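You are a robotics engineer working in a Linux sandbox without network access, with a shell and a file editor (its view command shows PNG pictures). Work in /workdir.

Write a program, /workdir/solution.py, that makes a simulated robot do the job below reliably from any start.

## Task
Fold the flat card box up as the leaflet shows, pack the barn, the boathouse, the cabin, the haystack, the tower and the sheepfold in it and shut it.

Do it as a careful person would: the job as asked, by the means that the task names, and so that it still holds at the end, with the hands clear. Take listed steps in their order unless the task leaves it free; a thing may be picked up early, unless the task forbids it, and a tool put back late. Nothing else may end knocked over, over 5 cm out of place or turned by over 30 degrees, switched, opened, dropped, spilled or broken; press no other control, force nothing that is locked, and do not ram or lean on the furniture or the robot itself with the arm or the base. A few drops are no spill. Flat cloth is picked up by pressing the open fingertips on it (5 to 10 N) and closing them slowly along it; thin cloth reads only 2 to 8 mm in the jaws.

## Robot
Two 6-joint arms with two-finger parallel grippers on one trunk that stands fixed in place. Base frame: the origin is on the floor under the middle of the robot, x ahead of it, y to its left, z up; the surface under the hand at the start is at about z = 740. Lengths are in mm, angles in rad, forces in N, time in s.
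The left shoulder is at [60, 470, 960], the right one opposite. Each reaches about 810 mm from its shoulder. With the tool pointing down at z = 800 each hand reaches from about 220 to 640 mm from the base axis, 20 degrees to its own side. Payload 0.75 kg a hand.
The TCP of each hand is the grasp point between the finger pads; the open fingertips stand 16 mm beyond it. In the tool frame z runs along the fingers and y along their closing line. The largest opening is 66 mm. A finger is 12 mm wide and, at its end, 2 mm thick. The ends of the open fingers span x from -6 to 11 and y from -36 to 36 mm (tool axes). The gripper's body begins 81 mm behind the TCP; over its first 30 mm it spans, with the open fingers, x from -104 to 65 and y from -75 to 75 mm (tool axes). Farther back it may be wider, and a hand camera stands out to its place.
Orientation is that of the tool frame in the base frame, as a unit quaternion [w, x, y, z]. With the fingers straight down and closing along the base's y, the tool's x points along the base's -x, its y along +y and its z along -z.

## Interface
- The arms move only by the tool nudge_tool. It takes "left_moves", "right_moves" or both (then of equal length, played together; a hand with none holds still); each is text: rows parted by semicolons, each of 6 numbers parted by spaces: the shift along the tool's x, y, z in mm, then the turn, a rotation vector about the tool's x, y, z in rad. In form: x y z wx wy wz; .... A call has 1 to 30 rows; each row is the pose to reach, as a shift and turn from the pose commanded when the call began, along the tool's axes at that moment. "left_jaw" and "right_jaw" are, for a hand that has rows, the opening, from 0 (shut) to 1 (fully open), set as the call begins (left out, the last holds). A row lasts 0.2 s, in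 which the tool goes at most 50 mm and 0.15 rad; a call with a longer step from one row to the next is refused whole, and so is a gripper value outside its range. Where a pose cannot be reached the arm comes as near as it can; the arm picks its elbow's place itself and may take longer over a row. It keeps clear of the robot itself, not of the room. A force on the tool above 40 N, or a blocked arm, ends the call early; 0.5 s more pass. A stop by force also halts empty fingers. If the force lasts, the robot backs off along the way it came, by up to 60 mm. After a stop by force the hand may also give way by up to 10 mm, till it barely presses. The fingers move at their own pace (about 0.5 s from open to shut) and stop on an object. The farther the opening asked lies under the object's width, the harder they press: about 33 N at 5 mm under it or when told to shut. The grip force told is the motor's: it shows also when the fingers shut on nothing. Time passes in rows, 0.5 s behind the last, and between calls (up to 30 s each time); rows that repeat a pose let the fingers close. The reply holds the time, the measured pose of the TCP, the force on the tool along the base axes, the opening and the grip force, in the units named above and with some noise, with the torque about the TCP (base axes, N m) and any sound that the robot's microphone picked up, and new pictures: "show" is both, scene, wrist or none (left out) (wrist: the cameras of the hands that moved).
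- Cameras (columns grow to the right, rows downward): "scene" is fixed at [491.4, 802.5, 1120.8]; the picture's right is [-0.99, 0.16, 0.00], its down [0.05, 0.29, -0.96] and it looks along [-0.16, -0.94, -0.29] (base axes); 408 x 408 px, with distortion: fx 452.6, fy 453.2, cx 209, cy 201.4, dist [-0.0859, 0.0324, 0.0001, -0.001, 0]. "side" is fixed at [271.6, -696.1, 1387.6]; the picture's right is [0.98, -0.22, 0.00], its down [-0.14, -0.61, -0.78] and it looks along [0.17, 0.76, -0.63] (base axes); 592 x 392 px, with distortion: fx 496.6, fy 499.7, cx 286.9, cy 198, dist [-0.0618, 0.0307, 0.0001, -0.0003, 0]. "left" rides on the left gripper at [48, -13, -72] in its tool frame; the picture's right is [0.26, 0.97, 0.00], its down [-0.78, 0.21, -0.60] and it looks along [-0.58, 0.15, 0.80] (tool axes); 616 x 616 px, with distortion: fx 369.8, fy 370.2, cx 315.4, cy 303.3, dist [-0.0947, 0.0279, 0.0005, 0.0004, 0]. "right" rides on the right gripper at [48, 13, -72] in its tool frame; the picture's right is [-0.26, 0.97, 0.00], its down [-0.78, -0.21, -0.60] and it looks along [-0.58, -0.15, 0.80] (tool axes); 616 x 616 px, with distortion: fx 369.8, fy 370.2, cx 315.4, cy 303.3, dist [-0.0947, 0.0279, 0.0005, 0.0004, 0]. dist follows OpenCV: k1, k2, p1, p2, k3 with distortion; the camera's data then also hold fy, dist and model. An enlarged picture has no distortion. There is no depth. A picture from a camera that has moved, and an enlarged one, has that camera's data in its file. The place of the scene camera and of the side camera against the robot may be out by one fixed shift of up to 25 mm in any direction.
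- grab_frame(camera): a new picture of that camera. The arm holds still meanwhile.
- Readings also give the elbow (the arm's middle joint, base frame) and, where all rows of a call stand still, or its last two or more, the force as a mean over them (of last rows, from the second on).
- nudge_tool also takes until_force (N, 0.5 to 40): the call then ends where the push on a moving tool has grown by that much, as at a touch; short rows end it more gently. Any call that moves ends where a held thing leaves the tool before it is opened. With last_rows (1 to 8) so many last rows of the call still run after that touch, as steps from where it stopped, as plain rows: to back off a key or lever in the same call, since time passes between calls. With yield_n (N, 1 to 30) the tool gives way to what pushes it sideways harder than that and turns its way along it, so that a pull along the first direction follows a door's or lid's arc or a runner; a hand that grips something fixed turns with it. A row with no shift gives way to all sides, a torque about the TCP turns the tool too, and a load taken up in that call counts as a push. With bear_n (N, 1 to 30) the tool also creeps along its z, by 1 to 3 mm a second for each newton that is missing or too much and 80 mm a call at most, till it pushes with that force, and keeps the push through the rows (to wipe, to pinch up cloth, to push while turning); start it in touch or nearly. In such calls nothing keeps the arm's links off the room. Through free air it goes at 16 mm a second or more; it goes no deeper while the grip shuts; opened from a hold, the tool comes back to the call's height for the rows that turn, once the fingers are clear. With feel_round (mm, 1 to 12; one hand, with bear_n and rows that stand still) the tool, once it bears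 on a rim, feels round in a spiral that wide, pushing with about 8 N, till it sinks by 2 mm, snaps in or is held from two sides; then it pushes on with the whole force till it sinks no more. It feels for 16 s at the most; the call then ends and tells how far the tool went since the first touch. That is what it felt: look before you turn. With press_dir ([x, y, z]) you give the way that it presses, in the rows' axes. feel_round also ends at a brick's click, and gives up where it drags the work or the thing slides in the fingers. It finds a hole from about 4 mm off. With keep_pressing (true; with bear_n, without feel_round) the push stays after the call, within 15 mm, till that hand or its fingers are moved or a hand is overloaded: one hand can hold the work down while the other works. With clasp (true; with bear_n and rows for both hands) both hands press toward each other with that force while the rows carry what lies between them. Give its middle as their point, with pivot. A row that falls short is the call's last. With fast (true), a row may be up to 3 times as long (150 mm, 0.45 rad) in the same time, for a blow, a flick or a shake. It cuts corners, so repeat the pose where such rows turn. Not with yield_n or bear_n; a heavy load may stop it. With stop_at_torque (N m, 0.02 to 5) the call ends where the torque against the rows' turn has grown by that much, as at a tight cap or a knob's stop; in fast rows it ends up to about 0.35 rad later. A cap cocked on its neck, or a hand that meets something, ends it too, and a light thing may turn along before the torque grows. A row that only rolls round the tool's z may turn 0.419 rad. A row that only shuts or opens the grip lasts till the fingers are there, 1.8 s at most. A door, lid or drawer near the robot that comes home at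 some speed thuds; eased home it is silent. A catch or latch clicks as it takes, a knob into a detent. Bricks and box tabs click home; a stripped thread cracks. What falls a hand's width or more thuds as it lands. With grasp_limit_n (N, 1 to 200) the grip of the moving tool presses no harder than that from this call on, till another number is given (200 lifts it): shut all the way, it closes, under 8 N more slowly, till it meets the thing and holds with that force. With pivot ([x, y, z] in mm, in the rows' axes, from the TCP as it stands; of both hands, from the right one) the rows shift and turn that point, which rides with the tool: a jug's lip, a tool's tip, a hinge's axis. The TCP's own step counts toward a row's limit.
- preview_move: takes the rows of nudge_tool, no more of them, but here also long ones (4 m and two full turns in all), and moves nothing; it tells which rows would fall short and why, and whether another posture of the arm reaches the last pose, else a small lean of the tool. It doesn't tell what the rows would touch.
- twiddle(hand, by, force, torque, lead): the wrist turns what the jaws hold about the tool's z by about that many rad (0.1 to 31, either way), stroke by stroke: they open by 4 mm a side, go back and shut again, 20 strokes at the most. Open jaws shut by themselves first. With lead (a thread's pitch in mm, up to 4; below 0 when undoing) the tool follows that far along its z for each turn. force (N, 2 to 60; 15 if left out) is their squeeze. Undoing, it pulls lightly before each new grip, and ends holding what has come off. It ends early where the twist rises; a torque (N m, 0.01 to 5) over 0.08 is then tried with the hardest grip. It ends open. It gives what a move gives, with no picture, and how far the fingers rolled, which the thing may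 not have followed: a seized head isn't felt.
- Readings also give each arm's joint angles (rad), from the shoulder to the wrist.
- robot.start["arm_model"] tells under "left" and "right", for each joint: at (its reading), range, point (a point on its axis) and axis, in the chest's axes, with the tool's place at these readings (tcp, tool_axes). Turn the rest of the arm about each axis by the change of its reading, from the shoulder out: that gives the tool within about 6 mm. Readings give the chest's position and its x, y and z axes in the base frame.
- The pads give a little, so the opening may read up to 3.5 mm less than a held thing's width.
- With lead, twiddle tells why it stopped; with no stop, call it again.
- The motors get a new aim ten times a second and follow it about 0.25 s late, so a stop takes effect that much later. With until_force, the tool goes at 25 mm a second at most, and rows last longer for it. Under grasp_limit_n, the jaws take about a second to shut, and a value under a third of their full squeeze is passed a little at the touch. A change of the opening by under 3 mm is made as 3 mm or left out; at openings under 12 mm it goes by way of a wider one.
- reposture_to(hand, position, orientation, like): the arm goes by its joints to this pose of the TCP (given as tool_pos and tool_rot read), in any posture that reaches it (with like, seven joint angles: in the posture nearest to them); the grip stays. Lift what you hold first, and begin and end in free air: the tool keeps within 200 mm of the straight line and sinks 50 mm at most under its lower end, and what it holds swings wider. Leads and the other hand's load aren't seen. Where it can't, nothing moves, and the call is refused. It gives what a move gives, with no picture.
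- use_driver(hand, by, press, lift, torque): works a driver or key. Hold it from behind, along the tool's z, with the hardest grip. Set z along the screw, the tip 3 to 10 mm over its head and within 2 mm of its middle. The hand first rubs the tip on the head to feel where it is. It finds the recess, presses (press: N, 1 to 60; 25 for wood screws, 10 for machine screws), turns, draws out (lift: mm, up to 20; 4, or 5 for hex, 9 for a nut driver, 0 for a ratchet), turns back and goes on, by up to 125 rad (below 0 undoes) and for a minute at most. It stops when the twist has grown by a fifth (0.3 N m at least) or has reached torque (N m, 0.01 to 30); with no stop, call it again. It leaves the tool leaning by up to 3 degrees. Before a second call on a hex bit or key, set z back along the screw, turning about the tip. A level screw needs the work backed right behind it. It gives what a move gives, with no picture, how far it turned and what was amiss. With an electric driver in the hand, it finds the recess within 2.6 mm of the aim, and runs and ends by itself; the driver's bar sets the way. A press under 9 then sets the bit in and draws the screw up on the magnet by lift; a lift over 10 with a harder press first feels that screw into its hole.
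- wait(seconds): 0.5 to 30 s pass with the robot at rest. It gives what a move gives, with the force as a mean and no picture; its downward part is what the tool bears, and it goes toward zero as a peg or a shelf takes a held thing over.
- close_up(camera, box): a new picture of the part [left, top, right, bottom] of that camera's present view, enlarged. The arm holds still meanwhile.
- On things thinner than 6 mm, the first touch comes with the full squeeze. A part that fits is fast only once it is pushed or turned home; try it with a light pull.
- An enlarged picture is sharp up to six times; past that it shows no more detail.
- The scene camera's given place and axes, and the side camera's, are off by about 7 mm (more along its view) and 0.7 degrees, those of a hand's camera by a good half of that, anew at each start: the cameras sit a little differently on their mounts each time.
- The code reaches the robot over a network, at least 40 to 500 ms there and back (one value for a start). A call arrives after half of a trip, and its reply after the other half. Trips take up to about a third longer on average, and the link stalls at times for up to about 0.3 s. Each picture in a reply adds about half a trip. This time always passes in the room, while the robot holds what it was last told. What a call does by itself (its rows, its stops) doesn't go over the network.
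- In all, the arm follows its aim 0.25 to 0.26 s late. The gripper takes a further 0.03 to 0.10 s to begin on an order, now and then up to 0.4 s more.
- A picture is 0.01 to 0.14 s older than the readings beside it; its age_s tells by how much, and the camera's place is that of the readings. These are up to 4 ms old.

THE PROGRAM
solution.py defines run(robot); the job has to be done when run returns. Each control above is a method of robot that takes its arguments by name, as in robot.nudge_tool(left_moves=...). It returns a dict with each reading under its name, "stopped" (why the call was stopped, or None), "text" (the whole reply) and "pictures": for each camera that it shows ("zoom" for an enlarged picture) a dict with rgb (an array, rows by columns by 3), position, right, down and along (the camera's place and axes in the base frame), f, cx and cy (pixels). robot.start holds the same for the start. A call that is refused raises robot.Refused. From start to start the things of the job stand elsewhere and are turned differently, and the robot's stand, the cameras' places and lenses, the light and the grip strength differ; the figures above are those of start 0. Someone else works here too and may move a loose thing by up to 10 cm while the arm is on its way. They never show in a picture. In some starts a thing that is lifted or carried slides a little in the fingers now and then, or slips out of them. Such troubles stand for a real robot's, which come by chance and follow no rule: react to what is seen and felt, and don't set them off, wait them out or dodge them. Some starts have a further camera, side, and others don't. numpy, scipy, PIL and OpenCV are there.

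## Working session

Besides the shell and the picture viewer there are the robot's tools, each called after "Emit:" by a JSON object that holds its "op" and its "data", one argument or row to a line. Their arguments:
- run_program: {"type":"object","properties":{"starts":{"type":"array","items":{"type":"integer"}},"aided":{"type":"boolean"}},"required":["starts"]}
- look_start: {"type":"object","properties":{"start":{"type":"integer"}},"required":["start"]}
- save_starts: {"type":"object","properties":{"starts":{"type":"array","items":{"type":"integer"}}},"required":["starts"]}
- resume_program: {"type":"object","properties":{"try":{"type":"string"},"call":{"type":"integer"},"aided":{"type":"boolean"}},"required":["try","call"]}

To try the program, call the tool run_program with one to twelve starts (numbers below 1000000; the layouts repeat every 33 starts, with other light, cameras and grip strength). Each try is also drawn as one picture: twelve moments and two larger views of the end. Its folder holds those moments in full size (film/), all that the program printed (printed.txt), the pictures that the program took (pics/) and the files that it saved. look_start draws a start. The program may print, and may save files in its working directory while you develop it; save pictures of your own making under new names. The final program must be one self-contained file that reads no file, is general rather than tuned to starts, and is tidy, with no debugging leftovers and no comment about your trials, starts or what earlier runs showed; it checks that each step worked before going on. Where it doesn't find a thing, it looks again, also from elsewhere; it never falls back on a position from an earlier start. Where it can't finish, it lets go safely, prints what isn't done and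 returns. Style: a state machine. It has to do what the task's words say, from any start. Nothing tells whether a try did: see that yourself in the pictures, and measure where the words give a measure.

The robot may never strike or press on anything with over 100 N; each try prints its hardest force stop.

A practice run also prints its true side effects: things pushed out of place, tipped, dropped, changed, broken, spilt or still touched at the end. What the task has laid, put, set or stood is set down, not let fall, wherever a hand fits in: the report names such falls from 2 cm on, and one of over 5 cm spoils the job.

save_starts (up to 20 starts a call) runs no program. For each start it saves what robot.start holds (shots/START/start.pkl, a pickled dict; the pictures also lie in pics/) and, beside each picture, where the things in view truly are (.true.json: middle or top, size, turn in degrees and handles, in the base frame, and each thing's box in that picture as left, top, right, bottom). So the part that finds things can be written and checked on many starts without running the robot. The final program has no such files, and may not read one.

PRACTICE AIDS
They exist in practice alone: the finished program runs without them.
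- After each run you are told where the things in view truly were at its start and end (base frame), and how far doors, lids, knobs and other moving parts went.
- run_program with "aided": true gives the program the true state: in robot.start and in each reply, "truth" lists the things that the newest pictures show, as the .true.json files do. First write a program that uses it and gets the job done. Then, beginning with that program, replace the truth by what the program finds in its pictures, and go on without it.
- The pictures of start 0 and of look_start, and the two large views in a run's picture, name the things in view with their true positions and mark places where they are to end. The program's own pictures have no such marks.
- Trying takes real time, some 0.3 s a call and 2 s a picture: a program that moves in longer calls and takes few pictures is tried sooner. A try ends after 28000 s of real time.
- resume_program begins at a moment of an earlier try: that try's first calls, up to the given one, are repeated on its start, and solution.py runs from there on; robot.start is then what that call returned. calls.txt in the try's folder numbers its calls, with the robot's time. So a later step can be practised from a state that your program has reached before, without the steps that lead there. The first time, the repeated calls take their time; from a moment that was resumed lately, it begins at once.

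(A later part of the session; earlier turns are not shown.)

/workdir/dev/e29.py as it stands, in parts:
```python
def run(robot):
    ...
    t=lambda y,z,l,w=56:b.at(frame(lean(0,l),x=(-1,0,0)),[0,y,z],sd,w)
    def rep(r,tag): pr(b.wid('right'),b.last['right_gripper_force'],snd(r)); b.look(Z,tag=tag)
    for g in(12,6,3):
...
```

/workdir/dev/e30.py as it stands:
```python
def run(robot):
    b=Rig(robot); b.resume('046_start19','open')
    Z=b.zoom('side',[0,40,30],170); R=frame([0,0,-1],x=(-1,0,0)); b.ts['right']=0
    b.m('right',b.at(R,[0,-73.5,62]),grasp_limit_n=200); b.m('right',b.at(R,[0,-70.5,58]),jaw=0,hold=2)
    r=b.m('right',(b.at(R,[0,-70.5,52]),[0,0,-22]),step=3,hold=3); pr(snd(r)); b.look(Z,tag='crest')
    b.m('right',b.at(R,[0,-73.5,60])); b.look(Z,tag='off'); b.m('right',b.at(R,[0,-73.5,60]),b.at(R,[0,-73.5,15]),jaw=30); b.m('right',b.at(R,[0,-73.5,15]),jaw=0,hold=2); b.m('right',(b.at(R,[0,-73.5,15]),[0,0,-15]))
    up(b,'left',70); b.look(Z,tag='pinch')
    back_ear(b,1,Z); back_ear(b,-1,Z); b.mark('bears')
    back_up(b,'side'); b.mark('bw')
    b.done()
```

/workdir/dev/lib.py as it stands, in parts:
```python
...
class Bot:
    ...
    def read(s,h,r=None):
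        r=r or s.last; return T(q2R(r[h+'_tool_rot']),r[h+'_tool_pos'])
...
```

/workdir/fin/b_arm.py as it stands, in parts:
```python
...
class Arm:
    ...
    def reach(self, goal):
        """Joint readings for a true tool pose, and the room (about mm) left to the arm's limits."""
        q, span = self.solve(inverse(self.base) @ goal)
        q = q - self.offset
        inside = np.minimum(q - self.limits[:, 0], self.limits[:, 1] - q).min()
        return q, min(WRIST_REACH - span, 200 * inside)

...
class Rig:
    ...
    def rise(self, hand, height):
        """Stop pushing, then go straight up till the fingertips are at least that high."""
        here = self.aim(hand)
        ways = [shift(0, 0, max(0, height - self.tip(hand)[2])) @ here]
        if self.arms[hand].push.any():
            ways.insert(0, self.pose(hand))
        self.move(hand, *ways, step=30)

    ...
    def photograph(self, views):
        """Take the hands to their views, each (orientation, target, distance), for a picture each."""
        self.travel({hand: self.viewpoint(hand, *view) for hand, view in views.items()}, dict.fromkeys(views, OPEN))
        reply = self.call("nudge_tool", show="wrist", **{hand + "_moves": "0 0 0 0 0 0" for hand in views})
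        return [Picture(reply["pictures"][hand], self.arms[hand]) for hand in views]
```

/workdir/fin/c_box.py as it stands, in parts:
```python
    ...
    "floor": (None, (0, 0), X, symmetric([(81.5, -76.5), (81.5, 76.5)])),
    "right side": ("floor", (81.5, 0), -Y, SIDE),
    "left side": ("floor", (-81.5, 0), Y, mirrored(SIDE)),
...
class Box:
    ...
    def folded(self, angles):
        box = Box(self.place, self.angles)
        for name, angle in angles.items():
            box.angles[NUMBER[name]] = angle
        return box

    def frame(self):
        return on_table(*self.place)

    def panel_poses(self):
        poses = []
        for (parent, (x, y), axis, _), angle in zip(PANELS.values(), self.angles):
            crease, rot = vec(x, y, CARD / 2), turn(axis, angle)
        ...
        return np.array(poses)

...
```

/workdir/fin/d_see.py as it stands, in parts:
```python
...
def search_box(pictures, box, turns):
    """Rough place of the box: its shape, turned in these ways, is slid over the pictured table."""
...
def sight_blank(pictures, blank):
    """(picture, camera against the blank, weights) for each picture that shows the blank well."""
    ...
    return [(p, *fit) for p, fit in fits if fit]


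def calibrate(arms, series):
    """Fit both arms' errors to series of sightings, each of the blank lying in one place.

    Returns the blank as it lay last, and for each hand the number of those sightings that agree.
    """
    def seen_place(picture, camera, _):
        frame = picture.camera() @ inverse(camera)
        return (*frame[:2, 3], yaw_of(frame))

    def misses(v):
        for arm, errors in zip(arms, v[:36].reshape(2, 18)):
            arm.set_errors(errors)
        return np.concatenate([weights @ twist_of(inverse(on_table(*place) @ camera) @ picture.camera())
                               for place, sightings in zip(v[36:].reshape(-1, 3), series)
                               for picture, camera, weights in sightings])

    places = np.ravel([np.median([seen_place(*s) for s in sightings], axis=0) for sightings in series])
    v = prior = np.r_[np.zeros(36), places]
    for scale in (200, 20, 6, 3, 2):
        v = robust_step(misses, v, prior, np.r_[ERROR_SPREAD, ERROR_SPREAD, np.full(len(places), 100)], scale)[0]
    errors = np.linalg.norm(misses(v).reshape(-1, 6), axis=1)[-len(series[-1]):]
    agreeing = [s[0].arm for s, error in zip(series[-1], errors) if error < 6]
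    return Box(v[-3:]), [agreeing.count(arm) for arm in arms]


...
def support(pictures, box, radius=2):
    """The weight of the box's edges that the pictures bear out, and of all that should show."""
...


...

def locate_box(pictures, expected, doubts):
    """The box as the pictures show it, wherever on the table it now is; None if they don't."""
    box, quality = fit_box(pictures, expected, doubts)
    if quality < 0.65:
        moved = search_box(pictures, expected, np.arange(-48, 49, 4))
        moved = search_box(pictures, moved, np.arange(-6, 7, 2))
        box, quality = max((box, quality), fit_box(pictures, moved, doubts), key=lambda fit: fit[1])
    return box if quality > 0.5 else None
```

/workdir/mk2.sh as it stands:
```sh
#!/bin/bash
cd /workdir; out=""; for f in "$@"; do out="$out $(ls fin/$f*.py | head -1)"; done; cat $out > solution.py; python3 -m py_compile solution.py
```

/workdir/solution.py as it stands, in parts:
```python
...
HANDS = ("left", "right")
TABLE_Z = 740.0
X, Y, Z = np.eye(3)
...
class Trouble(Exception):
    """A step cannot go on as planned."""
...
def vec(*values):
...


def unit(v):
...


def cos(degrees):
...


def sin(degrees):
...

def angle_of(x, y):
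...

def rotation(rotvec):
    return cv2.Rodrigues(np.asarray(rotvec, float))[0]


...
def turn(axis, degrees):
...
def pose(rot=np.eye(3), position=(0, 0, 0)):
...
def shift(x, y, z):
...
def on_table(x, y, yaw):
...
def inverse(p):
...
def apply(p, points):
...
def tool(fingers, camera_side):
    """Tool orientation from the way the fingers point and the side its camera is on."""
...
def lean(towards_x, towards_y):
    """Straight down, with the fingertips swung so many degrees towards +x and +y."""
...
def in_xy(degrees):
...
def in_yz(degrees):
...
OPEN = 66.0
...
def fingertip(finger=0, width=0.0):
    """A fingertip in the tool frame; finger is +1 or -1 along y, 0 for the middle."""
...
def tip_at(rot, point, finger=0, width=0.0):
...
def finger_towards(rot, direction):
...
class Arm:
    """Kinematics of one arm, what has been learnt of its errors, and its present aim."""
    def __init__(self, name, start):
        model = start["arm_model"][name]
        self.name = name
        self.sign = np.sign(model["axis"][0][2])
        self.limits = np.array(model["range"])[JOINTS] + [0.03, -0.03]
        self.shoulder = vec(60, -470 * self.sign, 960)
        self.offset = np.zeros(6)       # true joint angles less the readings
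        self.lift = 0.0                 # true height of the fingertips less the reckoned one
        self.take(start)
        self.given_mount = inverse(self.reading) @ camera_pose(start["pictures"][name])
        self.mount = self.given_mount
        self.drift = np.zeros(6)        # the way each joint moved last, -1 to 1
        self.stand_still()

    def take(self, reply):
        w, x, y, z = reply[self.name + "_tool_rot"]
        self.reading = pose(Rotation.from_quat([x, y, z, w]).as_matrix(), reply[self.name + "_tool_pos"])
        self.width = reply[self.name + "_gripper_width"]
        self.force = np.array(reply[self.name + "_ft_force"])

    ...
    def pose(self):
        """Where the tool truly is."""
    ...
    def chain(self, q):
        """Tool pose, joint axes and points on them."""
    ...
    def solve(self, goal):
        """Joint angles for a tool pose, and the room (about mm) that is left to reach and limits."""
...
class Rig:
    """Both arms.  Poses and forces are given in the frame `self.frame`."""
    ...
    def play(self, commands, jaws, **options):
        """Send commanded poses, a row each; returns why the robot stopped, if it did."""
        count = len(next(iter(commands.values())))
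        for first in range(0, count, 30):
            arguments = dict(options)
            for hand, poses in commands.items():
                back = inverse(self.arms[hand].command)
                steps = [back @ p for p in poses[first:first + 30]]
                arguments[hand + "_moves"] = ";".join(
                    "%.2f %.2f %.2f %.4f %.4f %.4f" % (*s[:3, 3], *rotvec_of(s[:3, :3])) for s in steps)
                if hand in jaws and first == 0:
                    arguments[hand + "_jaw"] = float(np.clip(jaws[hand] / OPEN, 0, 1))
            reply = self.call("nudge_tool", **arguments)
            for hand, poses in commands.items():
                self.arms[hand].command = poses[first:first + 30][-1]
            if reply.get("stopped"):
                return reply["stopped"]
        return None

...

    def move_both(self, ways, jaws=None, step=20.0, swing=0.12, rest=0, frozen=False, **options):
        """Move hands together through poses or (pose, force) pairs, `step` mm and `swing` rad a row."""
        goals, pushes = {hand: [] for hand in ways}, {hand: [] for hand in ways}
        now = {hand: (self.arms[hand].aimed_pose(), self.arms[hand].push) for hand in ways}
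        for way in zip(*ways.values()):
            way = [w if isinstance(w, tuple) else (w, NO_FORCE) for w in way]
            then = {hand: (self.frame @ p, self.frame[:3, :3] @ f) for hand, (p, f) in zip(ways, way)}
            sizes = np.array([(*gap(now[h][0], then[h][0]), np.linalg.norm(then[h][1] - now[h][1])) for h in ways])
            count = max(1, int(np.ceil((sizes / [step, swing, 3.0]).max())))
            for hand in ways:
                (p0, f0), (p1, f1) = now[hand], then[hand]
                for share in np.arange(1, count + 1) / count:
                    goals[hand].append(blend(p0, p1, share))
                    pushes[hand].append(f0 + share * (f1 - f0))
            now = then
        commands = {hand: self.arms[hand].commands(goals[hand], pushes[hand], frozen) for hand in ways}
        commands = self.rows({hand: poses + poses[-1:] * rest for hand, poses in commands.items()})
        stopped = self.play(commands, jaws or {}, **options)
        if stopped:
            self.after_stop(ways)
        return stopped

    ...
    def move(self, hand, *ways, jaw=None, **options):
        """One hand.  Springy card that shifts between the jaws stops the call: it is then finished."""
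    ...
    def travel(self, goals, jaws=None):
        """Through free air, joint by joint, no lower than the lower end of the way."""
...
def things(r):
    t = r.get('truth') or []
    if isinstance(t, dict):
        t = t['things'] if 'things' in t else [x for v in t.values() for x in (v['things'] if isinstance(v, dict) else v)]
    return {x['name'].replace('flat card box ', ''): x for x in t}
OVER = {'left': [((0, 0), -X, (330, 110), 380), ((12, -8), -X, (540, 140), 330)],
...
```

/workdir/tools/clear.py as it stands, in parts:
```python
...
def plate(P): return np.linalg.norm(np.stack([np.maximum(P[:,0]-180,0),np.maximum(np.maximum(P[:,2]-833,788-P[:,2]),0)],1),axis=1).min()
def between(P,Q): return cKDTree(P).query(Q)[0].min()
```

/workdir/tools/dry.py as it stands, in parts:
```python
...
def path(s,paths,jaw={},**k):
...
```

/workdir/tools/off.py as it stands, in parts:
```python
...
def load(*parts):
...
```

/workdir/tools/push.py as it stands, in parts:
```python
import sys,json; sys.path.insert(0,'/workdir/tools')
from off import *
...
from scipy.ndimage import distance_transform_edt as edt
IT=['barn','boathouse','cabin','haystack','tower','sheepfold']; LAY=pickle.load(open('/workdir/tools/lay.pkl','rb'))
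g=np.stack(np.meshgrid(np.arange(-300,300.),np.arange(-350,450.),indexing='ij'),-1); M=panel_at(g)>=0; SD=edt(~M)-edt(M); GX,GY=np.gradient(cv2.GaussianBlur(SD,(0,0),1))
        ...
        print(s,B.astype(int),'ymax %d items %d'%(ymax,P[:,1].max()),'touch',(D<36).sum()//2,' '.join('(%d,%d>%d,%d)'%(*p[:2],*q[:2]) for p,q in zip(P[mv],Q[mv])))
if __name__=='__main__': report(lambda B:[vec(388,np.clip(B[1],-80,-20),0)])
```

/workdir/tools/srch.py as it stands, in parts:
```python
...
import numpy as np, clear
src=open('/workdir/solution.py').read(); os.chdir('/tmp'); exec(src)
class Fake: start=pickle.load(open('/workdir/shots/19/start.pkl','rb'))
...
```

```bash
cd /workdir; cat > fin/e_fold.py <<'E'


# ------------------------------------------------------------------------------------- folding
# Creased card springs back by some two fifths, so each panel is bent far beyond its place and held there.
# All poses here are in the box's frame.  `way` is +1 for the right (far) side of the box, -1 for the left.

PRESSING = tool(lean(0, -35), Y)


def upright(swing):
    """The jaws along y and the camera towards the robot, with the fingertips swung towards +y."""
    return tool(-in_yz(90 + swing), -X)


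def drag_blank(rig, blank, places):
    """Slide the blank through places on the table, under a fingertip of each hand."""
    rig.frame = np.eye(4)
    x, _, yaw = blank.place
    rots = {"left": tool(lean(0, -33), Y), "right": tool(lean(0, 25), -Y)}
    spots = {hand: vec(np.clip((370 - x + y * sin(yaw)) / cos(yaw), -45 if blank.angles.any() else -65, 65), y, 5)
             for hand, y in (("left", 110), ("right", -110))}

    def at(hand, place, height=0):
        return tip_at(rots[hand], apply(on_table(*place), spots[hand]) + height * Z)

    rig.travel({hand: at(hand, blank.place, 130) for hand in HANDS}, dict.fromkeys(HANDS, 0))
    rig.move_both({hand: [at(hand, blank.place, 12)] for hand in HANDS})
    rig.move_both({hand: [at(hand, blank.place), (at(hand, blank.place), -11 * Z)] for hand in HANDS}, step=4)
    for start, end in zip([blank.place] + places, places):
        pulls = {hand: 4 * unit((at(hand, end) - at(hand, start))[:3, 3]) - 11 * Z for hand in HANDS}
        rig.move_both({hand: [(at(hand, start + share * (end - start)), pulls[hand])
                              for share in np.linspace(0, 1, 6)] for hand in HANDS}, step=9, rest=2)
    rig.move_both({hand: [rig.pose(hand), shift(0, 0, 130) @ rig.pose(hand)] for hand in HANDS})


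def hold_down(rig, x, y, force, width=OPEN):
    """Press the box to the table with both fingertips of the left hand."""
    def at(height):
        return tip_at(PRESSING, (x, y, height))

    if rig.tip("left")[2] > 30:
        rig.travel({"left": at(120)}, {"left": width})
    else:
        rig.rise("left", 18)
    rig.move("left", at(15))
    rig.move("left", at(5), step=4)
    rig.move("left", (at(5), force[2] * Z), (at(5), force), frozen=True)


def fold_side(rig, box, way, bend):
    """Hook a side's edge off the table, get a finger under it and roll it over the floor."""
    angle = box[side_name(way)]
    out, crease = way * X, vec(81.5 * way, -50, 0)
    rot = tool(lean(-13 * way, 0), Y)
    finger = finger_towards(rot, out)

    def at(point):
        return tip_at(rot, crease + point, finger, OPEN)

    def spoke(a):
        return cos(a) * out + sin(a) * Z

    def behind(a):
        low = 49 * spoke(a) + min(11, 49 * sin(a) - 2) * rot[:, 2]
        share = np.clip((a - 45) / 35, 0, 1)
        return (1 - share) * low + share * 38 * spoke(a) + CARD / 2 * (Z - spoke(a + 90))

    def pushing(a):
        return at(behind(a)), 4 * spoke(a + 90) - 3 * (a < 50) * spoke(a)

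    if angle < 9:
        hold_down(rig, -22 * way, -24, vec(7 * way, 0, -24), 50)
    rig.travel({"right": at(59 * out + 110 * Z)}, {"right": OPEN})
    if angle < 9:
        for push in (14, 16, 18):
            rig.move("right", at(59 * out + 25 * Z), at(55 * out + 10 * Z))
            rig.move("right", at(54 * out + Z), step=3)
            rig.move("right", at(54 * out - 5 * Z), step=3, rest=1, frozen=True)
            level = np.clip(rig.tip("right", finger)[2], -3, 2) * Z
            rig.move("right", (at(48.5 * out + level), -push * out - 6 * Z), step=3, frozen=True)
            rig.move("right", *[(at(48.5 * spoke(a) + level), min(3, 0.2 * a) * spoke(a + 90) - push * spoke(a))
                                for a in np.linspace(0, 34, 9)[1:]], step=4)
            rig.wait(1.5)
            if np.linalg.norm(rig.tip("right", finger) - crease) > 44:
                break
        else:
            return
        angle = 12
        rig.move("right", at(59 * out + 22 * Z), step=6)
    angle = min(angle, 60)
    rig.move("right", at(behind(angle) + 8 * out + 12 * Z), at(behind(angle) + 7 * out), step=8)
    hold_down(rig, -18 * way, 52, vec(2 * way, 0, -20), 50)
    rig.move("right", *map(pushing, np.linspace(angle, bend, 22)), step=6, rest=2)
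    aim = bend
    for _ in range(3):
        tip = rig.tip("right", finger) - crease - CARD / 2 * Z
        short = bend - angle_of(tip @ out, tip[2]) - 2.3
        if short < 1.5:
            break
        aim += min(short, 10)
        rig.move("right", pushing(aim), rest=2)
    rig.wait(6)
    rig.move("right", *[at(behind(a)) for a in np.linspace(bend - 10, 70, 6)], step=8)


def side_name(way, part="side"):
    return ("right " if way > 0 else "left ") + part


def fold_front_ear(rig, box, way, bend):
    """Take a front ear between the loose jaws and swing it in."""
    angle = box[side_name(way, "front ear")]

    def along(a):
        return vec(-way * sin(a), -cos(a), 0)

    def at(a, aside=0, height=24, side=88):
        heading = np.clip(a, -10, 150)
        point = vec(way * (81.5 + 24 * cos(side) / sin(side)), -73.4, height) + 44 * along(a)
        return tip_at(tool(-Z, way * along(heading)), point + aside * along(heading + 90))

    side = box[side_name(way)]
    hold_down(rig, 0, 135, -20 * Z)
    rig.travel({"right": at(angle, 0, 110, side)}, {"right": 36})
    rig.move("right", at(angle, 0, 24, side))
    if angle < 0:
        rig.move("right", *[at(a, 14) for a in np.linspace(angle, 0, 4)], step=8)
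    angle = max(angle, 0)
    rig.move("right", at(angle), jaw=8, rest=1)
    rig.move("right", *map(at, np.linspace(angle, bend, 20)), step=8, swing=0.14)
    rig.wait(6)
    rig.move("right", *map(at, np.linspace(bend, 90, 8)), step=8, swing=0.14)
    rig.move("right", at(90), at(90, 0, 90), jaw=25)


def near_finger(y, z, swing, width=OPEN, x=0):
    """The upright tool with the tip of its finger on the -y side at a point."""
    return tip_at(upright(swing), (x, y, z), -1, width)


def far_finger(y, z, swing, width=OPEN):
    return tip_at(upright(swing), (0, y, z), 1, width)


def raise_front_wall(rig, box):
    """Lift the box by a side, get a finger under the front, raise it and crease the wall's top."""
    def at(y, z, swing):
        return near_finger(y, z, swing, x=-10)

    def under(a, radius, swing):
        return at(-76.5 - radius * cos(a) - 1.5 * sin(a), 1.5 + radius * sin(a), swing)

    def side_at(height):
        return tip_at(tool(lean(0, -15), Y), (-81.5, -10, height))

    rig.travel({"left": side_at(120), "right": at(-200, 130, 25)}, {"left": 30, "right": OPEN})
    rig.move_both({"left": [side_at(60), side_at(24)], "right": [at(-200, 50, 35), at(-200, 12, 45)]})
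    rig.move("left", side_at(24), jaw=0, rest=2)
    rig.move("right", at(-198, 5, 45), step=4)
    rig.move("left", side_at(50), step=8)
    rig.move("right", at(-166, 5, 45), step=8)
    rig.move("left", side_at(27), step=6)
    rig.move("left", side_at(27), side_at(27), side_at(27), side_at(80), jaw=30)
    hold_down(rig, 0, 60, vec(0, -3, -20))
    rig.move("right", *[under(*step) for step in ((15, 90, 45), (30, 88, 40), (45, 85, 35), (60, 80, 30),
                                                  (75, 75, 25), (90, 72, 20))], step=7)
    rig.move("right", *[(at(-78 + 22 * sin(a), 50.6 + 22 * cos(a) + 1.5 * sin(a), 20), 8 * in_yz(-a))
                        for a in (0, 15, 30, 45, 60)], step=4)
    rig.wait(3)
    rig.move("right", at(-80, 70, 20), at(-130, 60, 25), at(-170, 75, 30), at(-190, 130, 30), step=12)


def roll_front_wall(rig):
    """Roll the inner wall over the ears and squeeze it till its tabs drop into their slots."""
    hold_down(rig, 0, 105, vec(0, -3, -18))
    rig.travel({"right": far_finger(-165, 150, 30, 56)}, {"right": 56})
    rig.move("right", far_finger(-165, 90, 35, 56), far_finger(-150, 80, 35, 56))
    rig.move("right", *[far_finger(*step, 56) for step in ((-115, 84, 35), (-80, 92, 35), (-55, 89, 32), (-39, 75, 20),
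                                                           (-33, 63, 8), (-31, 52, 0), (-31, 36, 0))], step=6)
    for y, z, width in ((-83, 30, 46), (-79, 24, 37), (-78.5, 11, 32)):
        rig.move("right", near_finger(y, z, 0, width), jaw=width, step=3, rest=2)
    for width in (24, 16, 0):
        rig.move("right", near_finger(-78, 11, 0, max(width, 9)), jaw=width, step=3, rest=3)
    for grip in (12, 6, 3):
        rig.move("right", near_finger(-78, 11, 0, 9), jaw=0, rest=5, grasp_limit_n=grip)
    rig.move("right", (near_finger(-78, 7, 0, 9), -4 * Z), step=2, rest=3)
    rig.move("right", rig.pose("right"), jaw=40, rest=3, grasp_limit_n=200)
    rig.rise("right", 62)
    rig.move("right", tip_at(upright(0), (0, -70.5, 60)), jaw=0, rest=2)
    rig.move("right", (tip_at(upright(0), (0, -70.5, 52)), -22 * Z), step=3, rest=3)


def pinch_front_wall(rig):
    """Hold the box down by its front wall with the right hand."""
    rig.travel({"right": tip_at(upright(0), (0, -73.5, 110))}, {"right": 30})
    rig.move("right", FRONT_PINCH)
    rig.move("right", FRONT_PINCH, jaw=0, rest=2)
    rig.move("right", (FRONT_PINCH, -15 * Z))


FRONT_PINCH = tip_at(upright(0), (0, -73.5, 15))


def let_go_front_wall(rig):
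    rig.move("right", rig.pose("right"))
    rig.move("right", shift(0, 0, 3) @ rig.pose("right"), jaw=28, rest=2)
    rig.rise("right", 70)


def fold_back_ear(rig, box, way, bend):
    """Sweep a back ear in with the shut jaws."""
    def at(a, height=30):
        leading = vec(-10.6 * np.clip(3 * cos(a), -1, 1), 8.25 - 11.75 * np.clip(3 * sin(a), -1, 1))
        x, y = vec(81.5, 73.4) + 42 * in_xy(a + 90)[:2] + 1.5 * in_xy(a)[:2] - leading
        return tip_at(tool(lean(0, -25), Y), (way * x, y, height))

    start = box[side_name(way, "back ear")] - 24
    rig.travel({"left": at(start, 110)}, {"left": 0})
    rig.move("left", at(start))
    rig.move("left", *[(at(a), -3 * vec(way * cos(a), sin(a), 0)) for a in np.linspace(start + 12, bend, 22)], step=9)
    rig.wait(6)
    rig.move("left", *map(at, np.linspace(bend - 10, 70, 7)), at(70, 80), step=10)


def on_open_lid(slope, x, along, inside):
    """A point of the lid, while it is in line with the back wall; `along` counts from the lid's crease."""
    return vec(x, 76.5, 1.5) + (along + 49.2) * in_yz(slope) + inside * in_yz(slope + 90)


def on_closing_lid(gape, along, inside=-1.5):
    """A point on the lid's middle line, while the back wall stands upright."""
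    return vec(0, 76.5, 50.7) + along * in_yz(180 - gape) + inside * in_yz(270 - gape)


def lid_slope(box):
    _, y, z = apply(inverse(box.frame()) @ box.panel_poses()[NUMBER["lid"]], (0, 240, 1.5))
    return angle_of(y - 76.5, z - 1.5)


def raise_back_wall(rig, box):
    """Tip the box forward by its front wall, get a finger under the lid and raise it with the back wall."""
    def at(y, z):
        return far_finger(y, z, -45)

    def under(slope, along=166):
        return at(*on_open_lid(slope, 0, along, -1.5)[1:])

    slope = max(10, lid_slope(box) - 5)
    if slope < 12:
        rig.travel({"left": at(326, 110)}, {"left": OPEN})
        rig.move("left", at(326, 8))
        tipped = shift(0, -78, 0) @ pose(turn(X, 7)) @ shift(0, 78, 0) @ FRONT_PINCH
        rig.move("right", (tipped, -5 * Z), step=3, swing=0.03)
        rig.move("left", at(288, 8), step=10)
        rig.move("right", (FRONT_PINCH, -15 * Z), step=3, swing=0.04)
    else:
        rig.travel({"left": shift(0, 0, 60) @ under(slope, 215)}, {"left": OPEN})
        rig.move("left", under(slope, 215))
    rig.move("left", *map(under, np.linspace(slope, 100, 10)), step=14)
    rig.wait(4)
    rig.move("left", *map(under, np.arange(90, 39, -10)), under(40, 205), step=16)


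def fold_wing(rig, box, way, width):
    """Roll a wing up between the jaws, then squeeze it down on the lid till the jaws are so wide."""
    rest, angle = lid_slope(box), box[side_name(way, "lid wing")]

    def pinching(a, along=103):
        spoke = way * cos(a) * X + sin(a) * in_yz(rest + 90)
        return tip_at(tool(-in_yz(rest), -way * spoke), on_open_lid(rest, way * 77, along, 0) + 33 * spoke)

    def astride(x, opening, roll, slope=70, along=103):
        inside, pitch = in_yz(slope + 90), roll * (0.25 if way > 0 else 0.38)
        rot = tool(-in_yz(slope - pitch), -cos(roll) * X + way * sin(roll) * inside)
        across = rot[:, 1] * finger_towards(rot, inside)
        outer = on_open_lid(slope, way * (x - opening * abs(across[0])), along, -1.5 - 5 * sin(roll))
        return tip_at(rot, outer + across * opening / 2)

    if angle < 35:
        rig.travel({"left": pinching(angle, 225)}, {"left": 60})
        rig.move("left", pinching(angle))
        rig.move("left", pinching(angle), jaw=0, rest=2)
        rig.move("left", *map(pinching, np.linspace(angle, 108, 15)), swing=0.14)
        rig.wait(2)
        rig.move("left", *map(pinching, np.linspace(108, 62, 7)), swing=0.14)
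        rig.move("left", pinching(62), pinching(62, 205), jaw=30)
    rig.travel({"left": astride(125, OPEN, 56, rest - 7, 215)}, {"left": OPEN})
    rig.move("left", astride(125, OPEN, 56, rest - 7), *[astride(120, OPEN, 56, s) for s in np.linspace(rest, 70, 4)])
    for x, opening, roll in ((72, OPEN, 56), (62, 44, 45), (52, 30, 25), (43, width, 0)):
        rig.move("left", astride(x, opening, roll), jaw=opening, step=8)
    rig.wait(5.5)
    rig.move("left", *[astride(40, 52, 0, s) for s in np.linspace(70, rest, 4)], astride(40, 52, 0, rest, 215), jaw=52)


def fold_flap(rig, box, bend):
    """Crease the lid's flap half way: it has to stay springy, since its friction keeps the lid shut."""
    slope, angle = lid_slope(box), box["lid flap"]

    def at(a, radius=14):
        return tip_at(upright(slope + a - 90), on_open_lid(slope, 0, 142.9, 0) + radius * in_yz(slope + a))

    rig.travel({"left": at(angle, 85)}, {"left": 60})
    rig.move("left", at(angle))
    rig.move("left", at(angle), jaw=0, rest=2)
    rig.move("left", *map(at, np.linspace(angle, bend, 12)), swing=0.14)
    rig.wait(3)
    rig.move("left", *map(at, np.linspace(bend, 45, 6)), swing=0.14)
    rig.move("left", at(45), at(45, 70), jaw=30)


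def shut_lid(rig, box):
    """The left hand swings the lid over and backs the box; the right tucks the flap in and presses it home."""
    def spanning(other, gape, width, alongs):
        """The point of the lid that lies a jaws' width from the other fingertip."""
        return min((on_closing_lid(gape, along) for along in alongs),
                   key=lambda point: abs(np.linalg.norm(point - other) - width))

    def behind_lid(slope, along, swing, inside=-1.5):
        point = on_open_lid(slope, 0, along, inside) if slope <= 90 else on_closing_lid(180 - slope, along, inside)
        return near_finger(*point[1:], swing, 62), 2.5 * (inside > -2) * in_yz(slope + 90)

    def backing(y=78, push=3):
        wall = vec(0, y, 36)
        _, lid_y, lid_z = spanning(wall, 30, 62, np.arange(20, 80, 0.25))
        return near_finger(lid_y, lid_z, angle_of(lid_z - 36, y - lid_y) - 90, 62), push * in_yz(-120)

    def on_crest(gape, flap, width, push, off=0):
        heading = 180 - gape + flap
        front = on_closing_lid(gape, 142.9, 0) + 17 * in_yz(heading) + 1.5 * in_yz(heading - 90)
        top = spanning(front, gape, width, np.arange(60, 143, 0.25))
        swing = angle_of(*(top - front)[1:])
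        return (far_finger(*(top + off * in_yz(90 + swing))[1:], swing, width),
                push * in_yz(heading + 90) + 1.2 * (off == 0) * in_yz(-90 - gape))

    rest = lid_slope(box)
    rig.travel({"right": far_finger(-85, 130, 45, 24), "left": behind_lid(rest, 215, -65, -70)[0]},
               {"right": 24, "left": 62})
    rig.move("right", far_finger(-76, 72, 58, 24), far_finger(-73, 58, 58, 24))
    rig.move("right", far_finger(-73, 53, 58, 24), step=3)
    rig.move("right", (far_finger(-73, 52.5, 58, 24), -18 * Z), frozen=True)
    rig.move("left", behind_lid(rest, 100, -65, -25))
    rig.move("left", *[behind_lid(*step) for step in (
        (rest + 3, 92, -65), (55, 80, -65), (65, 70, -65), (78, 60, -65), (90, 54, -65), (105, 52, -62),
        (120, 50, -57), (135, 49, -50))], backing(80), backing(), step=9, rest=2)
    rig.move("right", far_finger(-73, 53, 58, 24))
    rig.move("right", far_finger(-76, 57, 58, 24), far_finger(-125, 70, 58, 24), step=12)
    rig.move("right", far_finger(-125, 165, 35, 38), on_crest(30, 46, 38, 0, 25), jaw=38)
    rig.move("right", on_crest(30, 48, 38, 0), on_crest(23, 52, 38, 1), step=5)
    for flap, width, push in ((75, 33, 3), (92, 29, 4), (104, 26, 4)):
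        rig.move("right", on_crest(22, flap, width, push), jaw=width, step=3, rest=2)
    rig.move("right", on_crest(15, 104, 26, 4), on_crest(9, 104, 26, 4), step=4, rest=2)
    _, y, z = rig.tip("right", 1)

    def pressing(height, swing, push):
        return far_finger(y, height, swing, 26), -push * Z

    rig.move("right", pressing(z, 15, 2), pressing(z - 3, -2, 3), swing=0.06, rest=2)
    rig.move("right", pressing(60, -2, 4), pressing(52.2, -2, 5), pressing(52.2, -2, 12), step=3, rest=3)
    rig.move("left", shift(0, 10, 5) @ rig.pose("left"), shift(0, 50, 70) @ rig.pose("left"), step=10)
    rig.move("right", pressing(52, -2, 0), pressing(62, -2, 0), step=3)
E
cat > fin/h_job.py <<'E'


# ---------------------------------------------------------------------------- the state machine

# Views for the hand cameras: (orientation of the tool, the point looked at, its distance).
OVERVIEW = {"left": (tool(-Z, -X), (330, 110, TABLE_Z), 380), "right": (tool(-Z, -X), (330, -130, TABLE_Z), 380)}
ROUGH_VIEWS = [
    {"left": (tool(lean(0, -30), Y), (0, 110, 0), 320), "right": (tool(lean(0, 20), -Y), (0, -30, 0), 330)},
    {"left": (tool(lean(-8, -25), X), (10, 150, 0), 300), "right": (tool(lean(-8, 18), X), (10, -60, 0), 300)},
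]
FINE_VIEWS = [
    {"left": (tool(-Z, -X), (-20, 190, 0), 250), "right": (tool(-Z, -X), (-20, -100, 0), 250)},
    {"left": (tool(lean(0, -55), -X), (-60, 150, 0), 250), "right": (tool(lean(0, 45), -X), (-60, -70, 0), 270)},
    {"left": (tool(lean(-15, -30), (-1, -0.6, 0)), (-70, 60, 0), 230),
     "right": (tool(lean(25, 25), (-1, -1, 0)), (50, -80, 0), 250)},
    {"left": (tool(lean(25, -25), (-1, 1, 0)), (70, 130, 0), 230), "right": (tool(lean(0, 25), -Y), (0, -70, 0), 260)},
    {"left": (tool(lean(0, -35), Y), (0, -40, 0), 260), "right": (tool(lean(0, 15), X), (20, -110, 0), 250)},
    {"left": (tool(lean(0, -35), Y), (0, 150, 0), 260), "right": (tool(lean(-13, 0), Y), (0, -100, 0), 230)},
    {"left": (tool(lean(0, -40), X), (40, 190, 0), 230), "right": (tool(lean(13, 0), Y), (-30, -100, 0), 230)},
]
BOX_VIEWS = [
    {"left": (upright(-12), (0, 100, 20), 300), "right": (upright(15), (0, -60, 20), 290)},
    {"left": (tool(lean(15, -15), (-1, 0.6, 0)), (0, 60, 20), 340),
     "right": (tool(lean(15, 15), (-1, -0.6, 0)), (0, -30, 20), 340)},
]
FAR_X, NEAR_X = 388, 345    # where the left side is clear of the robot's stand, and the right one within reach


class Job:
    """Each state is a method that does one step, checks it, and returns the next state's name."""

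    def __init__(self, robot):
        self.rig = Rig(robot)
        self.box = None
        self.sightings = []
        self.bends = {}
        self.pinching = False

    def take_box(self, box):
        self.box, self.rig.frame = box, box.frame()

    def look(self, expected=None, doubts=None):
        """Find the box and its creases' angles anew, with the free hands."""
        hands = ["left"] if self.pinching else HANDS
        for hand in hands:
            self.rig.rise(hand, 110)
        pictures = []
        for views in BOX_VIEWS:
            pictures += self.rig.photograph({hand: views[hand] for hand in hands})
            box = len(pictures) > 1 and locate_box(pictures, self.box.folded(expected or {}), doubts or {})
            if box:
                return self.take_box(box)
        raise Trouble("the box is not to be seen")

    def bend(self, name, first, wanted):
        """How far to bend a crease: at a further attempt, further by what it sprang back too much."""
        self.bends[name] = first if name not in self.bends or self.box[name] < wanted - 25 else min(
            self.bends[name] + (wanted - self.box[name]) / 0.6, first + 15)
        return self.bends[name]

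    def survey(self):
        rig = self.rig
        rig.frame = np.eye(4)
        pictures = rig.photograph(OVERVIEW)
        blank = search_box(pictures, Box((350, 0, 0)), np.arange(-60, 61, 4))
        rig.frame = on_table(*blank.place[:2], 0)
        for views in ROUGH_VIEWS:
            pictures += rig.photograph(views)
        self.sightings = [sight_blank(pictures, blank)]
        if len(self.sightings[0]) < 4:
            return "survey"
        blank, agreeing = calibrate(list(rig.arms.values()), self.sightings)
        self.take_box(blank)
        return "lay_out" if min(agreeing) >= 2 else "survey"

    def lay_out(self):
        """Bring the blank square before the robot, keeping it back while it moves along the table."""
        x, y, _ = self.box.place
        goal = vec(FAR_X, np.clip(y, -70, -20), 0)
        back = [vec(min(x, FAR_X - 0.7 * (goal[1] - y)), goal[1], 0)] if goal[1] - y > 60 else []
        drag_blank(self.rig, self.box, back + [goal])
        self.take_box(Box(goal))
        return "measure"

    def measure(self):
        pictures = [p for views in FINE_VIEWS for p in self.rig.photograph(views)]
        sightings = sight_blank(pictures, search_box(pictures[:2], self.box, np.arange(-40, 41, 4)))
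        if len(sightings) < 10:
            return "survey"
        self.sightings.append(sightings)
        blank, agreeing = calibrate(list(self.rig.arms.values()), self.sightings)
        if min(agreeing) < 5:
            return "survey"
        self.take_box(blank)
        return "left_side"

    def move_to(self, x):
        """Drag the box to a distance from the robot unless it is there; tells whether it was."""
        goal = vec(x, np.clip(self.box.place[1], -70, -20), 0)
        if np.all(np.abs(self.box.place - goal) < (9, 20, 5)):
            return True
        drag_blank(self.rig, self.box, [goal])
        self.take_box(Box(goal, self.box.angles))
        self.look()
        return False

    def side(self, way, x):
        name, ears = side_name(way), [side_name(way, end + " ear") for end in ("front", "back")]
        if self.move_to(x):
            fold_side(self.rig, self.box, way, self.bend(name, 156, 92))
            self.look({name: 92, **dict.fromkeys(ears, -40)}, {name: (0.1, 130), **dict.fromkeys(ears, (-60, 15))})
        return self.box[name] > 87

    def left_side(self):
        return "right_side" if self.side(-1, FAR_X) else "left_side"

    def right_side(self):
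        return "front_ears" if self.side(1, NEAR_X) else "right_side"

    def front_ears(self):
        for way in (1, -1):
            name = side_name(way, "front ear")
            if self.box[name] < 76:
                fold_front_ear(self.rig, self.box, way, self.bend(name, 150, 85))
                self.look({name: 85}, {name: (-60, 130)})
                return "front_ears"
        return "front_wall"

    def front_wall(self):
        raise_front_wall(self.rig, self.box)
        self.look({"front wall": 50, "wall top": 30, "inner wall": 2},
                  {"front wall": (0.1, 95), "wall top": (-10.1, 70), "inner wall": (-10.1, 50)})
        return "roll_over" if self.box["front wall"] > 30 else "front_wall"

    def roll_over(self):
        clicks = self.rig.clicks
        roll_front_wall(self.rig)
        self.look({"front wall": 90, "wall top": 90, "inner wall": 90, "left front ear": 90, "right front ear": 90})
        return "back_ears" if self.rig.clicks > clicks else "roll_over"

    def pinch(self):
        if not self.pinching:
            pinch_front_wall(self.rig)
            self.pinching = True

    def back_ears(self):
        for way in (1, -1):
            name = side_name(way, "back ear")
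            if self.box[name] < 80:
                self.pinch()
                fold_back_ear(self.rig, self.box, way, self.bend(name, 157, 90))
                self.look({name: 90}, {name: (-60, 130)})
                return "back_ears"
        return "back_wall"

    def back_wall(self):
        self.pinch()
        raise_back_wall(self.rig, self.box)
        self.look({"back wall": 42, "lid": 1}, {"back wall": (0.1, 80)})
        return "wings" if lid_slope(self.box) > 30 else "back_wall"

    def wings(self):
        for way in (1, -1):
            name = side_name(way, "lid wing")
            if self.box[name] < 89:
                self.pinch()
                fold_wing(self.rig, self.box, way, 15)
                self.look({name: 96}, {name: (0.1, 140)})
                return "wings"
        return "flap"

    def flap(self):
        self.pinch()
        fold_flap(self.rig, self.box, self.bend("lid flap", 85, 45))
        self.look({"lid flap": 45}, {"lid flap": (0.1, 100)})
        if self.box["lid flap"] < 36:
            return "flap"
        let_go_front_wall(self.rig)
        self.pinching = False
        self.look()
        return "pack"

    def pack(self):
        return "shut"

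    def shut(self):
        shut_lid(self.rig, self.box)
        self.look({"back wall": 89, "lid": 91, "lid flap": 88, "left lid wing": 92, "right lid wing": 92},
                  {"lid": (40, 100)})
        return None
E
cat > fin/z_dev.py <<'E'

import pickle, time, sys, os, zlib, traceback
np.set_printoptions(precision=1, suppress=True, linewidth=200)
OUT = open('o.txt', 'w')
def pr(*a): print(*a, file=OUT, flush=True)
SHORT = dict(zip(PANELS, 'floor RS LS RFE LFE RBE LBE FW WT IW BW lid RW LW F'.split()))
DRY = globals().get('DRY'); N = [0]; TRUTH = {}; NOW = [0.0]; LOOKS = []; REF = []
def things(r):
    t = r.get('truth') or []
    if isinstance(t, dict):
        t = t['things'] if 'things' in t else [x for v in t.values() for x in (v['things'] if isinstance(v, dict) else v)]
    return {x['name'].replace('flat card box ', ''): x for x in t}
_call = Rig.call
def _c(s, name, **k):
    r = _call(s, name, **k); N[0] += 1; NOW[0] = r.get('time', 0)
    if r.get('stopped'): pr('  STOP c%d' % N[0], r['stopped'][:70], sys._getframe(3).f_code.co_name, sys._getframe(3).f_lineno, sys._getframe(4).f_lineno)
    for l in r.get('text', '').split('\n'):
        if 'heard' in l or 'short' in l: pr('  c%d' % N[0], l[:120])
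    if k.get('show'): TRUTH.update({n: dict(t, at=NOW[0]) for n, t in things(r).items()})
    return r
Rig.call = _c
def pack_pic(p): return dict(data=dict(p.data, rgb=cv2.imencode('.png', p.data['rgb'])[1]), hand=p.arm.name, joints=p.joints)
def arm_state(job): return {h: dict(a.__dict__) for h, a in job.rig.arms.items()}
def report(job, since):
    b = job.box; T = {n: t for n, t in TRUTH.items() if t['at'] > since}; out = []
    for n, a in zip(PANELS, b.angles):
        t = T.get(n, {}).get('now')
        if a or (t and abs(t) > 1.5): out.append('%s %.0f%s' % (SHORT[n], a, '' if t is None else '/%.0f' % t if abs(t - a) > 1.5 else '='))
    t = T.get('flat card box'); e = ''
    if t:
        d = b.place - [*t['centre'][:2], t['yaw']]
        if not REF: REF.append(d)
        e = d - REF[0]
    pr('  box', b.place, e, ' '.join(out))
_locate = locate_box
def locate_box(pictures, expected, doubts):
    if DRY: return expected
    t = time.process_time(); box = _locate(pictures, expected, doubts)
    LOOKS.append(dict(state=STATE[0], pics=[pack_pic(p) for p in pictures], expected=(expected.place, expected.angles), doubts=doubts, box=box and (box.place, box.angles), truth={n: t for n, t in TRUTH.items() if t['at'] > NOW[0] - 12}))
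    if not box: pr('  not found')
    else:
        b, d = support(pictures, box); pr('  q %.2f n %d %.1fs' % (b / (d + 30), d, time.process_time() - t))
    return box
STATE = ['']
def run(robot):
    state = 'survey'; cfg = globals().get('RESUME')
    if cfg:
        m = pickle.load(open('/workdir/runs/%s/marks.pkl' % cfg[0], 'rb'))[cfg[1]]; state = m['state']; N[0] = m['n']; REF.extend(m['ref'])
        job = Job.__new__(Job); job.__dict__.update(m['job']); job.box = Box(*m['box']); job.rig = Rig.__new__(Rig); job.rig.__dict__.update(robot=robot, frame=job.box.frame(), clicks=0, arms={})
        for h, d in m['arms'].items(): job.rig.arms[h] = a = Arm.__new__(Arm); a.__dict__.update(d)
    else: job = Job(robot)
    marks = {}; tries = {}; globals()['JOB'] = job
    try:
        while state and state != globals().get('UNTIL'):
            tries[state] = tries.get(state, 0) + 1; STATE[0] = state; t0 = NOW[0]
            if tries[state] > globals().get('TRIES', {}).get(state, 3): pr('GIVE UP', state); break
            if job.box and not DRY:
                marks[state + str(tries[state])] = dict(state=state, n=N[0], ref=list(REF), arms=arm_state(job), box=(job.box.place, job.box.angles), job={k: v for k, v in job.__dict__.items() if k not in ('rig', 'box', 'sightings')})
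            pr(state + str(tries[state]), 'c%d t%d' % (N[0], NOW[0]))
            state = getattr(job, state)()
            if STATE[0] == 'measure': REF.clear()
            if DRY: DRY.show(STATE[0])
            elif job.box: report(job, NOW[0] - 12)
    except Exception: pr(traceback.format_exc()[-700:])
    pr('end c%d t%d cpu %d' % (N[0], NOW[0], time.process_time()))
    if not DRY:
        pickle.dump(marks, open('marks.pkl', 'wb')); pickle.dump(dict(looks=LOOKS, arms=arm_state(job), extra=globals().get('EXTRA')), open('looks.pkl', 'wb'))
E
cat > tools/dry2.py <<'E'
"""dry run with a perfect fake robot: reach and clearances per state.  dry2.py start [x y yaw]"""
import sys,pickle,os; sys.path.insert(0,'/workdir/tools'); os.chdir('/tmp')
import numpy as np, clear
from scipy.spatial.transform import Rotation as Ro
class Fake:
    class Refused(Exception): pass
    def __init__(s): s.worst={}; s.t=0; s.quiet=False; s.all={}
    def init(s,n):
        s.start=pickle.load(open('/workdir/shots/%d/start.pkl'%n,'rb')); s.A={h:G['Arm'](h,s.start) for h in('left','right')}; s.P={h:a.reading for h,a in s.A.items()}; s.w={h:66 for h in s.A}; s.t=0; s.n=n
    def reply(s,text=''):
        r=dict(text=text,stopped=None,time=s.t,pictures=s.start['pictures'])
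        for h,P in s.P.items():
            q=Ro.from_matrix(P[:3,:3]).as_quat(); r.update({h+'_tool_pos':P[:3,3],h+'_tool_rot':q[[3,0,1,2]],h+'_gripper_width':s.w[h],h+'_ft_force':[0,0,0],h+'_gripper_force':0})
        return r
    def note(s,k,v):
        if v<s.worst.get(k,(999,))[0]:
            f=sys._getframe(2)
            while f.f_code.co_name in('nudge_tool','call','_c','play','move_both','move','travel','rise'): f=f.f_back
            s.worst[k]=(v,f.f_lineno)
    def nudge_tool(s,**k):
        P0=dict(s.P); R={h:[np.array(r.split(),float) for r in k[h+'_moves'].split(';')] for h in s.P if h+'_moves' in k}; n=len(next(iter(R.values()))); s.t+=0.2*n+0.7
        for h in R:
            if h+'_jaw' in k: s.w[h]=66*k[h+'_jaw']
        for i in range(n):
            for h in R:
                P=P0[h]@G['pose'](G['rotation'](R[h][i][3:]),R[h][i][:3]); d,a=G['gap'](P,s.P[h]); assert d<50 and a<0.15
                s.note('-jump',-np.degrees(np.abs(s.A[h].solve(P)[0]-s.A[h].solve(s.P[h])[0]).max())); s.P[h]=P
            if i%2 and i<n-1: continue
            X={}
            for h,a in s.A.items():
                q,room=a.reach(s.P[h]); X[h]=Y=clear.hand(s.P[h],s.w[h],a.chain(q)[2])
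                if h in R:
                    z=Y[(Y[:,0]>430)&(Y[:,1]<-250),2]
                    for kk,v in(('plate',clear.plate(Y)),('table',Y[clear.NF:,2].min()-740),('room',room),('q5',np.degrees(q[4])),('street',z.min()-740 if len(z) else 999)): s.note(kk,v)
            s.note('hands',clear.between(X['left'],X['right']))
        return s.reply('click' if k.get('grasp_limit_n')==3 else '')
    def wait(s,seconds): s.t+=seconds; return s.reply()
    def show(s,tag):
        if not s.quiet: print('%-11s t%4.0f'%(tag,s.t),' '.join('%s %.0f@%d'%(k,*v) for k,v in sorted(s.worst.items())))
        for k,v in s.worst.items(): s.all[tag,k]=min(s.all.get((tag,k),(999,)),v+(s.n,))
        s.worst={}
F=Fake(); G={'DRY':F}; exec(open('/workdir/solution.py').read(),G); LAY=pickle.load(open('/workdir/tools/lay.pkl','rb'))
G['pr']=lambda *a:print(*a) if 'Traceback' in str(a[0]) or 'Error' in str(a[0]) or 'Trouble' in str(a[0]) else 0
def go(n,off=(0,0,0)):
    F.init(n); b=LAY[n]['flat card box']; Box=G['Box']
    def cur(): return Box([*b['centre'][:2],b['yaw']]) if G['STATE'][0]=='survey' else Box(G['JOB'].box.place+[0,0,off[2]])
    G.update(search_box=lambda *a:cur(),sight_blank=lambda p,b:p,calibrate=lambda a,s:(cur(),[9,9]),Picture=lambda *a:0)
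    G['locate_box']=lambda p,e,d:Box(e.place+(off if G['STATE'][0]=='right_side' and e['right side'] else 0),e.angles)
    G['run'](F)
if __name__=='__main__':
    if sys.argv[1]=='all':
        F.quiet=True; G['UNTIL']='measure'
        for n in range(33): go(n)
        for k,v in sorted(F.all.items()): print(k,'%.0f line %d start %d'%v)
    else: go(int(sys.argv[1]),np.array(sys.argv[2:5] or [0,0,0],float))
E
./mk2.sh a_ b_ c_ d_ e_ h_ z_; python3 tools/dry2.py 13; python3 tools/dry2.py all
```

```text
survey      t  11 -jump -13@391 hands 62@391 plate 151@391 q5 51@391 room 1@391 table 213@391
lay_out     t  25 -jump -8@816 hands 111@818 plate 105@818 q5 28@821 room 16@816 street 161@823 table 24@823
measure     t  65 -jump -11@391 hands 87@391 plate 70@391 q5 12@391 room 45@391 street 185@391 table 72@391
left_side   t 125 -jump -10@391 hands 1@870 plate 2@866 q5 35@836 room 11@868 table -20@1196
right_side  t 144 -jump -11@391 hands 84@391 plate 55@823 q5 24@823 room 105@821 table 24@821
right_side  t 201 -jump -9@832 hands 1@871 plate 55@837 q5 24@1196 room -1@863 table -6@1196
front_ears  t 244 -jump -12@832 hands 76@922 plate 76@1196 q5 26@1196 room 62@920 table 10@1196
front_ears  t 288 -jump -12@832 hands 14@920 plate 3@915 q5 26@1196 room 36@915 table 10@1196
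front_ears  t 288 
front_wall  t 333 -jump -17@947 hands 10@957 plate 4@947 q5 25@1196 room 90@947 street 78@951 table 5@1196
roll_over   t 388 -jump -11@832 hands 48@968 plate 75@1196 q5 25@1196 room 92@977 street 131@967 table 11@1196
back_ears   t 423 -jump -10@1008 hands 17@1010 plate 94@988 q5 35@1010 room 63@1009 table 69@1009
back_ears   t 451 -jump -9@391 hands 13@1010 plate 1@1009 q5 17@1010 room 119@1012 table 72@1009
back_ears   t 451 
back_wall   t 483 -jump -11@391 hands 43@1049 plate 97@1045 q5 43@1049 room 93@1045 table 35@1044
wings       t 530 -jump -12@1082 hands 91@1082 plate 144@1070 q5 42@1082 room 118@1078 table 40@1078
wings       t 576 -jump -18@1078 hands 90@1082 plate 15@1078 q5 29@1078 room 72@1078 table 72@1078
wings       t 576 
flap        t 607 -jump -15@1095 hands 103@1095 plate 89@996 q5 44@1095 room 86@1095 table 62@996
pack        t 607 
shut        t 657 -jump -15@1137 hands 24@1138 plate 93@1130 q5 29@1132 room 53@1137 street 97@1136 table 3@1130
Traceback (most recent call last):
  File "<string>", line 1400, in run
  File "<string>", line 1218, in survey
  File "<string>", line 391, in photograph
  File "<string>", line 380, in travel
  File "<string>", line 337, in move_both
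  File "<string>", line 232, in commands
Trouble: the left arm cannot reach

Traceback (most recent call last):
  File "<string>", line 1400, in run
  File "<string>", line 1218, in survey
  File "<string>", line 391, in photograph
  File "<string>", line 380, in travel
  File "<string>", line 337, in move_both
  File "<string>", line 232, in commands
Trouble: the right arm cannot reach

Traceback (most recent call last):
  File "<string>", line 1400, in run
  File "<string>", line 1218, in survey
  File "<string>", line 391, in photograph
  File "<string>", line 380, in travel
  File "<string>", line 337, in move_both
  File "<string>", line 232, in commands
Trouble: the left arm cannot reach

Traceback (most recent call last):
  File "<string>", line 1400, in run
  File "<string>", line 1218, in survey
  File "<string>", line 391, in photograph
  File "<string>", line 380, in travel
  File "<string>", line 337, in move_both
  File "<string>", line 232, in commands
Trouble: the left arm cannot reach

Traceback (most recent call last):
  File "<string>", line 1400, in run
  File "<string>", line 1218, in survey
  File "<string>", line 391, in photograph
  File "<string>", line 380, in travel
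  File "<string>", line 337, in move_both
  File "<string>", line 232, in commands
Trouble: the left arm cannot reach

Traceback (most recent call last):
  File "<string>", line 1400, in run
  File "<string>", line 1218, in survey
  File "<string>", line 391, in photograph
  File "<string>", line 380, in travel
  File "<string>", line 337, in move_both
  File "<string>", line 232, in commands
Trouble: the left arm cannot reach

Traceback (most recent call last):
  File "<string>", line 1400, in run
  File "<string>", line 1218, in survey
  File "<string>", line 391, in photograph
  File "<string>", line 380, in travel
  File "<string>", line 337, in move_both
  File "<string>", line 232, in commands
Trouble: the left arm cannot reach

Traceback (most recent call last):
  File "<string>", line 1400, in run
  File "<string>", line 1218, in survey
  File "<string>", line 391, in photograph
  File "<string>", line 380, in travel
  File "<string>", line 337, in move_both
  File "<string>", line 232, in commands
Trouble: the left arm cannot reach

Traceback (most recent call last):
  File "<string>", line 1400, in run
  File "<string>", line 1218, in survey
  File "<string>", line 391, in photograph
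  File "<string>", line 380, in travel
  File "<string>", line 337, in move_both
  File "<string>", line 232, in commands
Trouble: the left arm cannot reach

('lay_out', '-jump') -9 line 816 start 4
('lay_out', 'hands') 95 line 818 start 4
('lay_out', 'plate') 0 line 821 start 17
('lay_out', 'q5') 17 line 821 start 17
('lay_out', 'room') 15 line 816 start 17
('lay_out', 'street') 37 line 823 start 15
('lay_out', 'table') 13 line 823 start 16
('survey', '-jump') -15 line 391 start 22
('survey', 'hands') 48 line 391 start 12
('survey', 'plate') 98 line 391 start 4
('survey', 'q5') 40 line 391 start 4
('survey', 'room') 1 line 391 start 29
('survey', 'street') 169 line 391 start 17
('survey', 'table') 206 line 391 start 12
```

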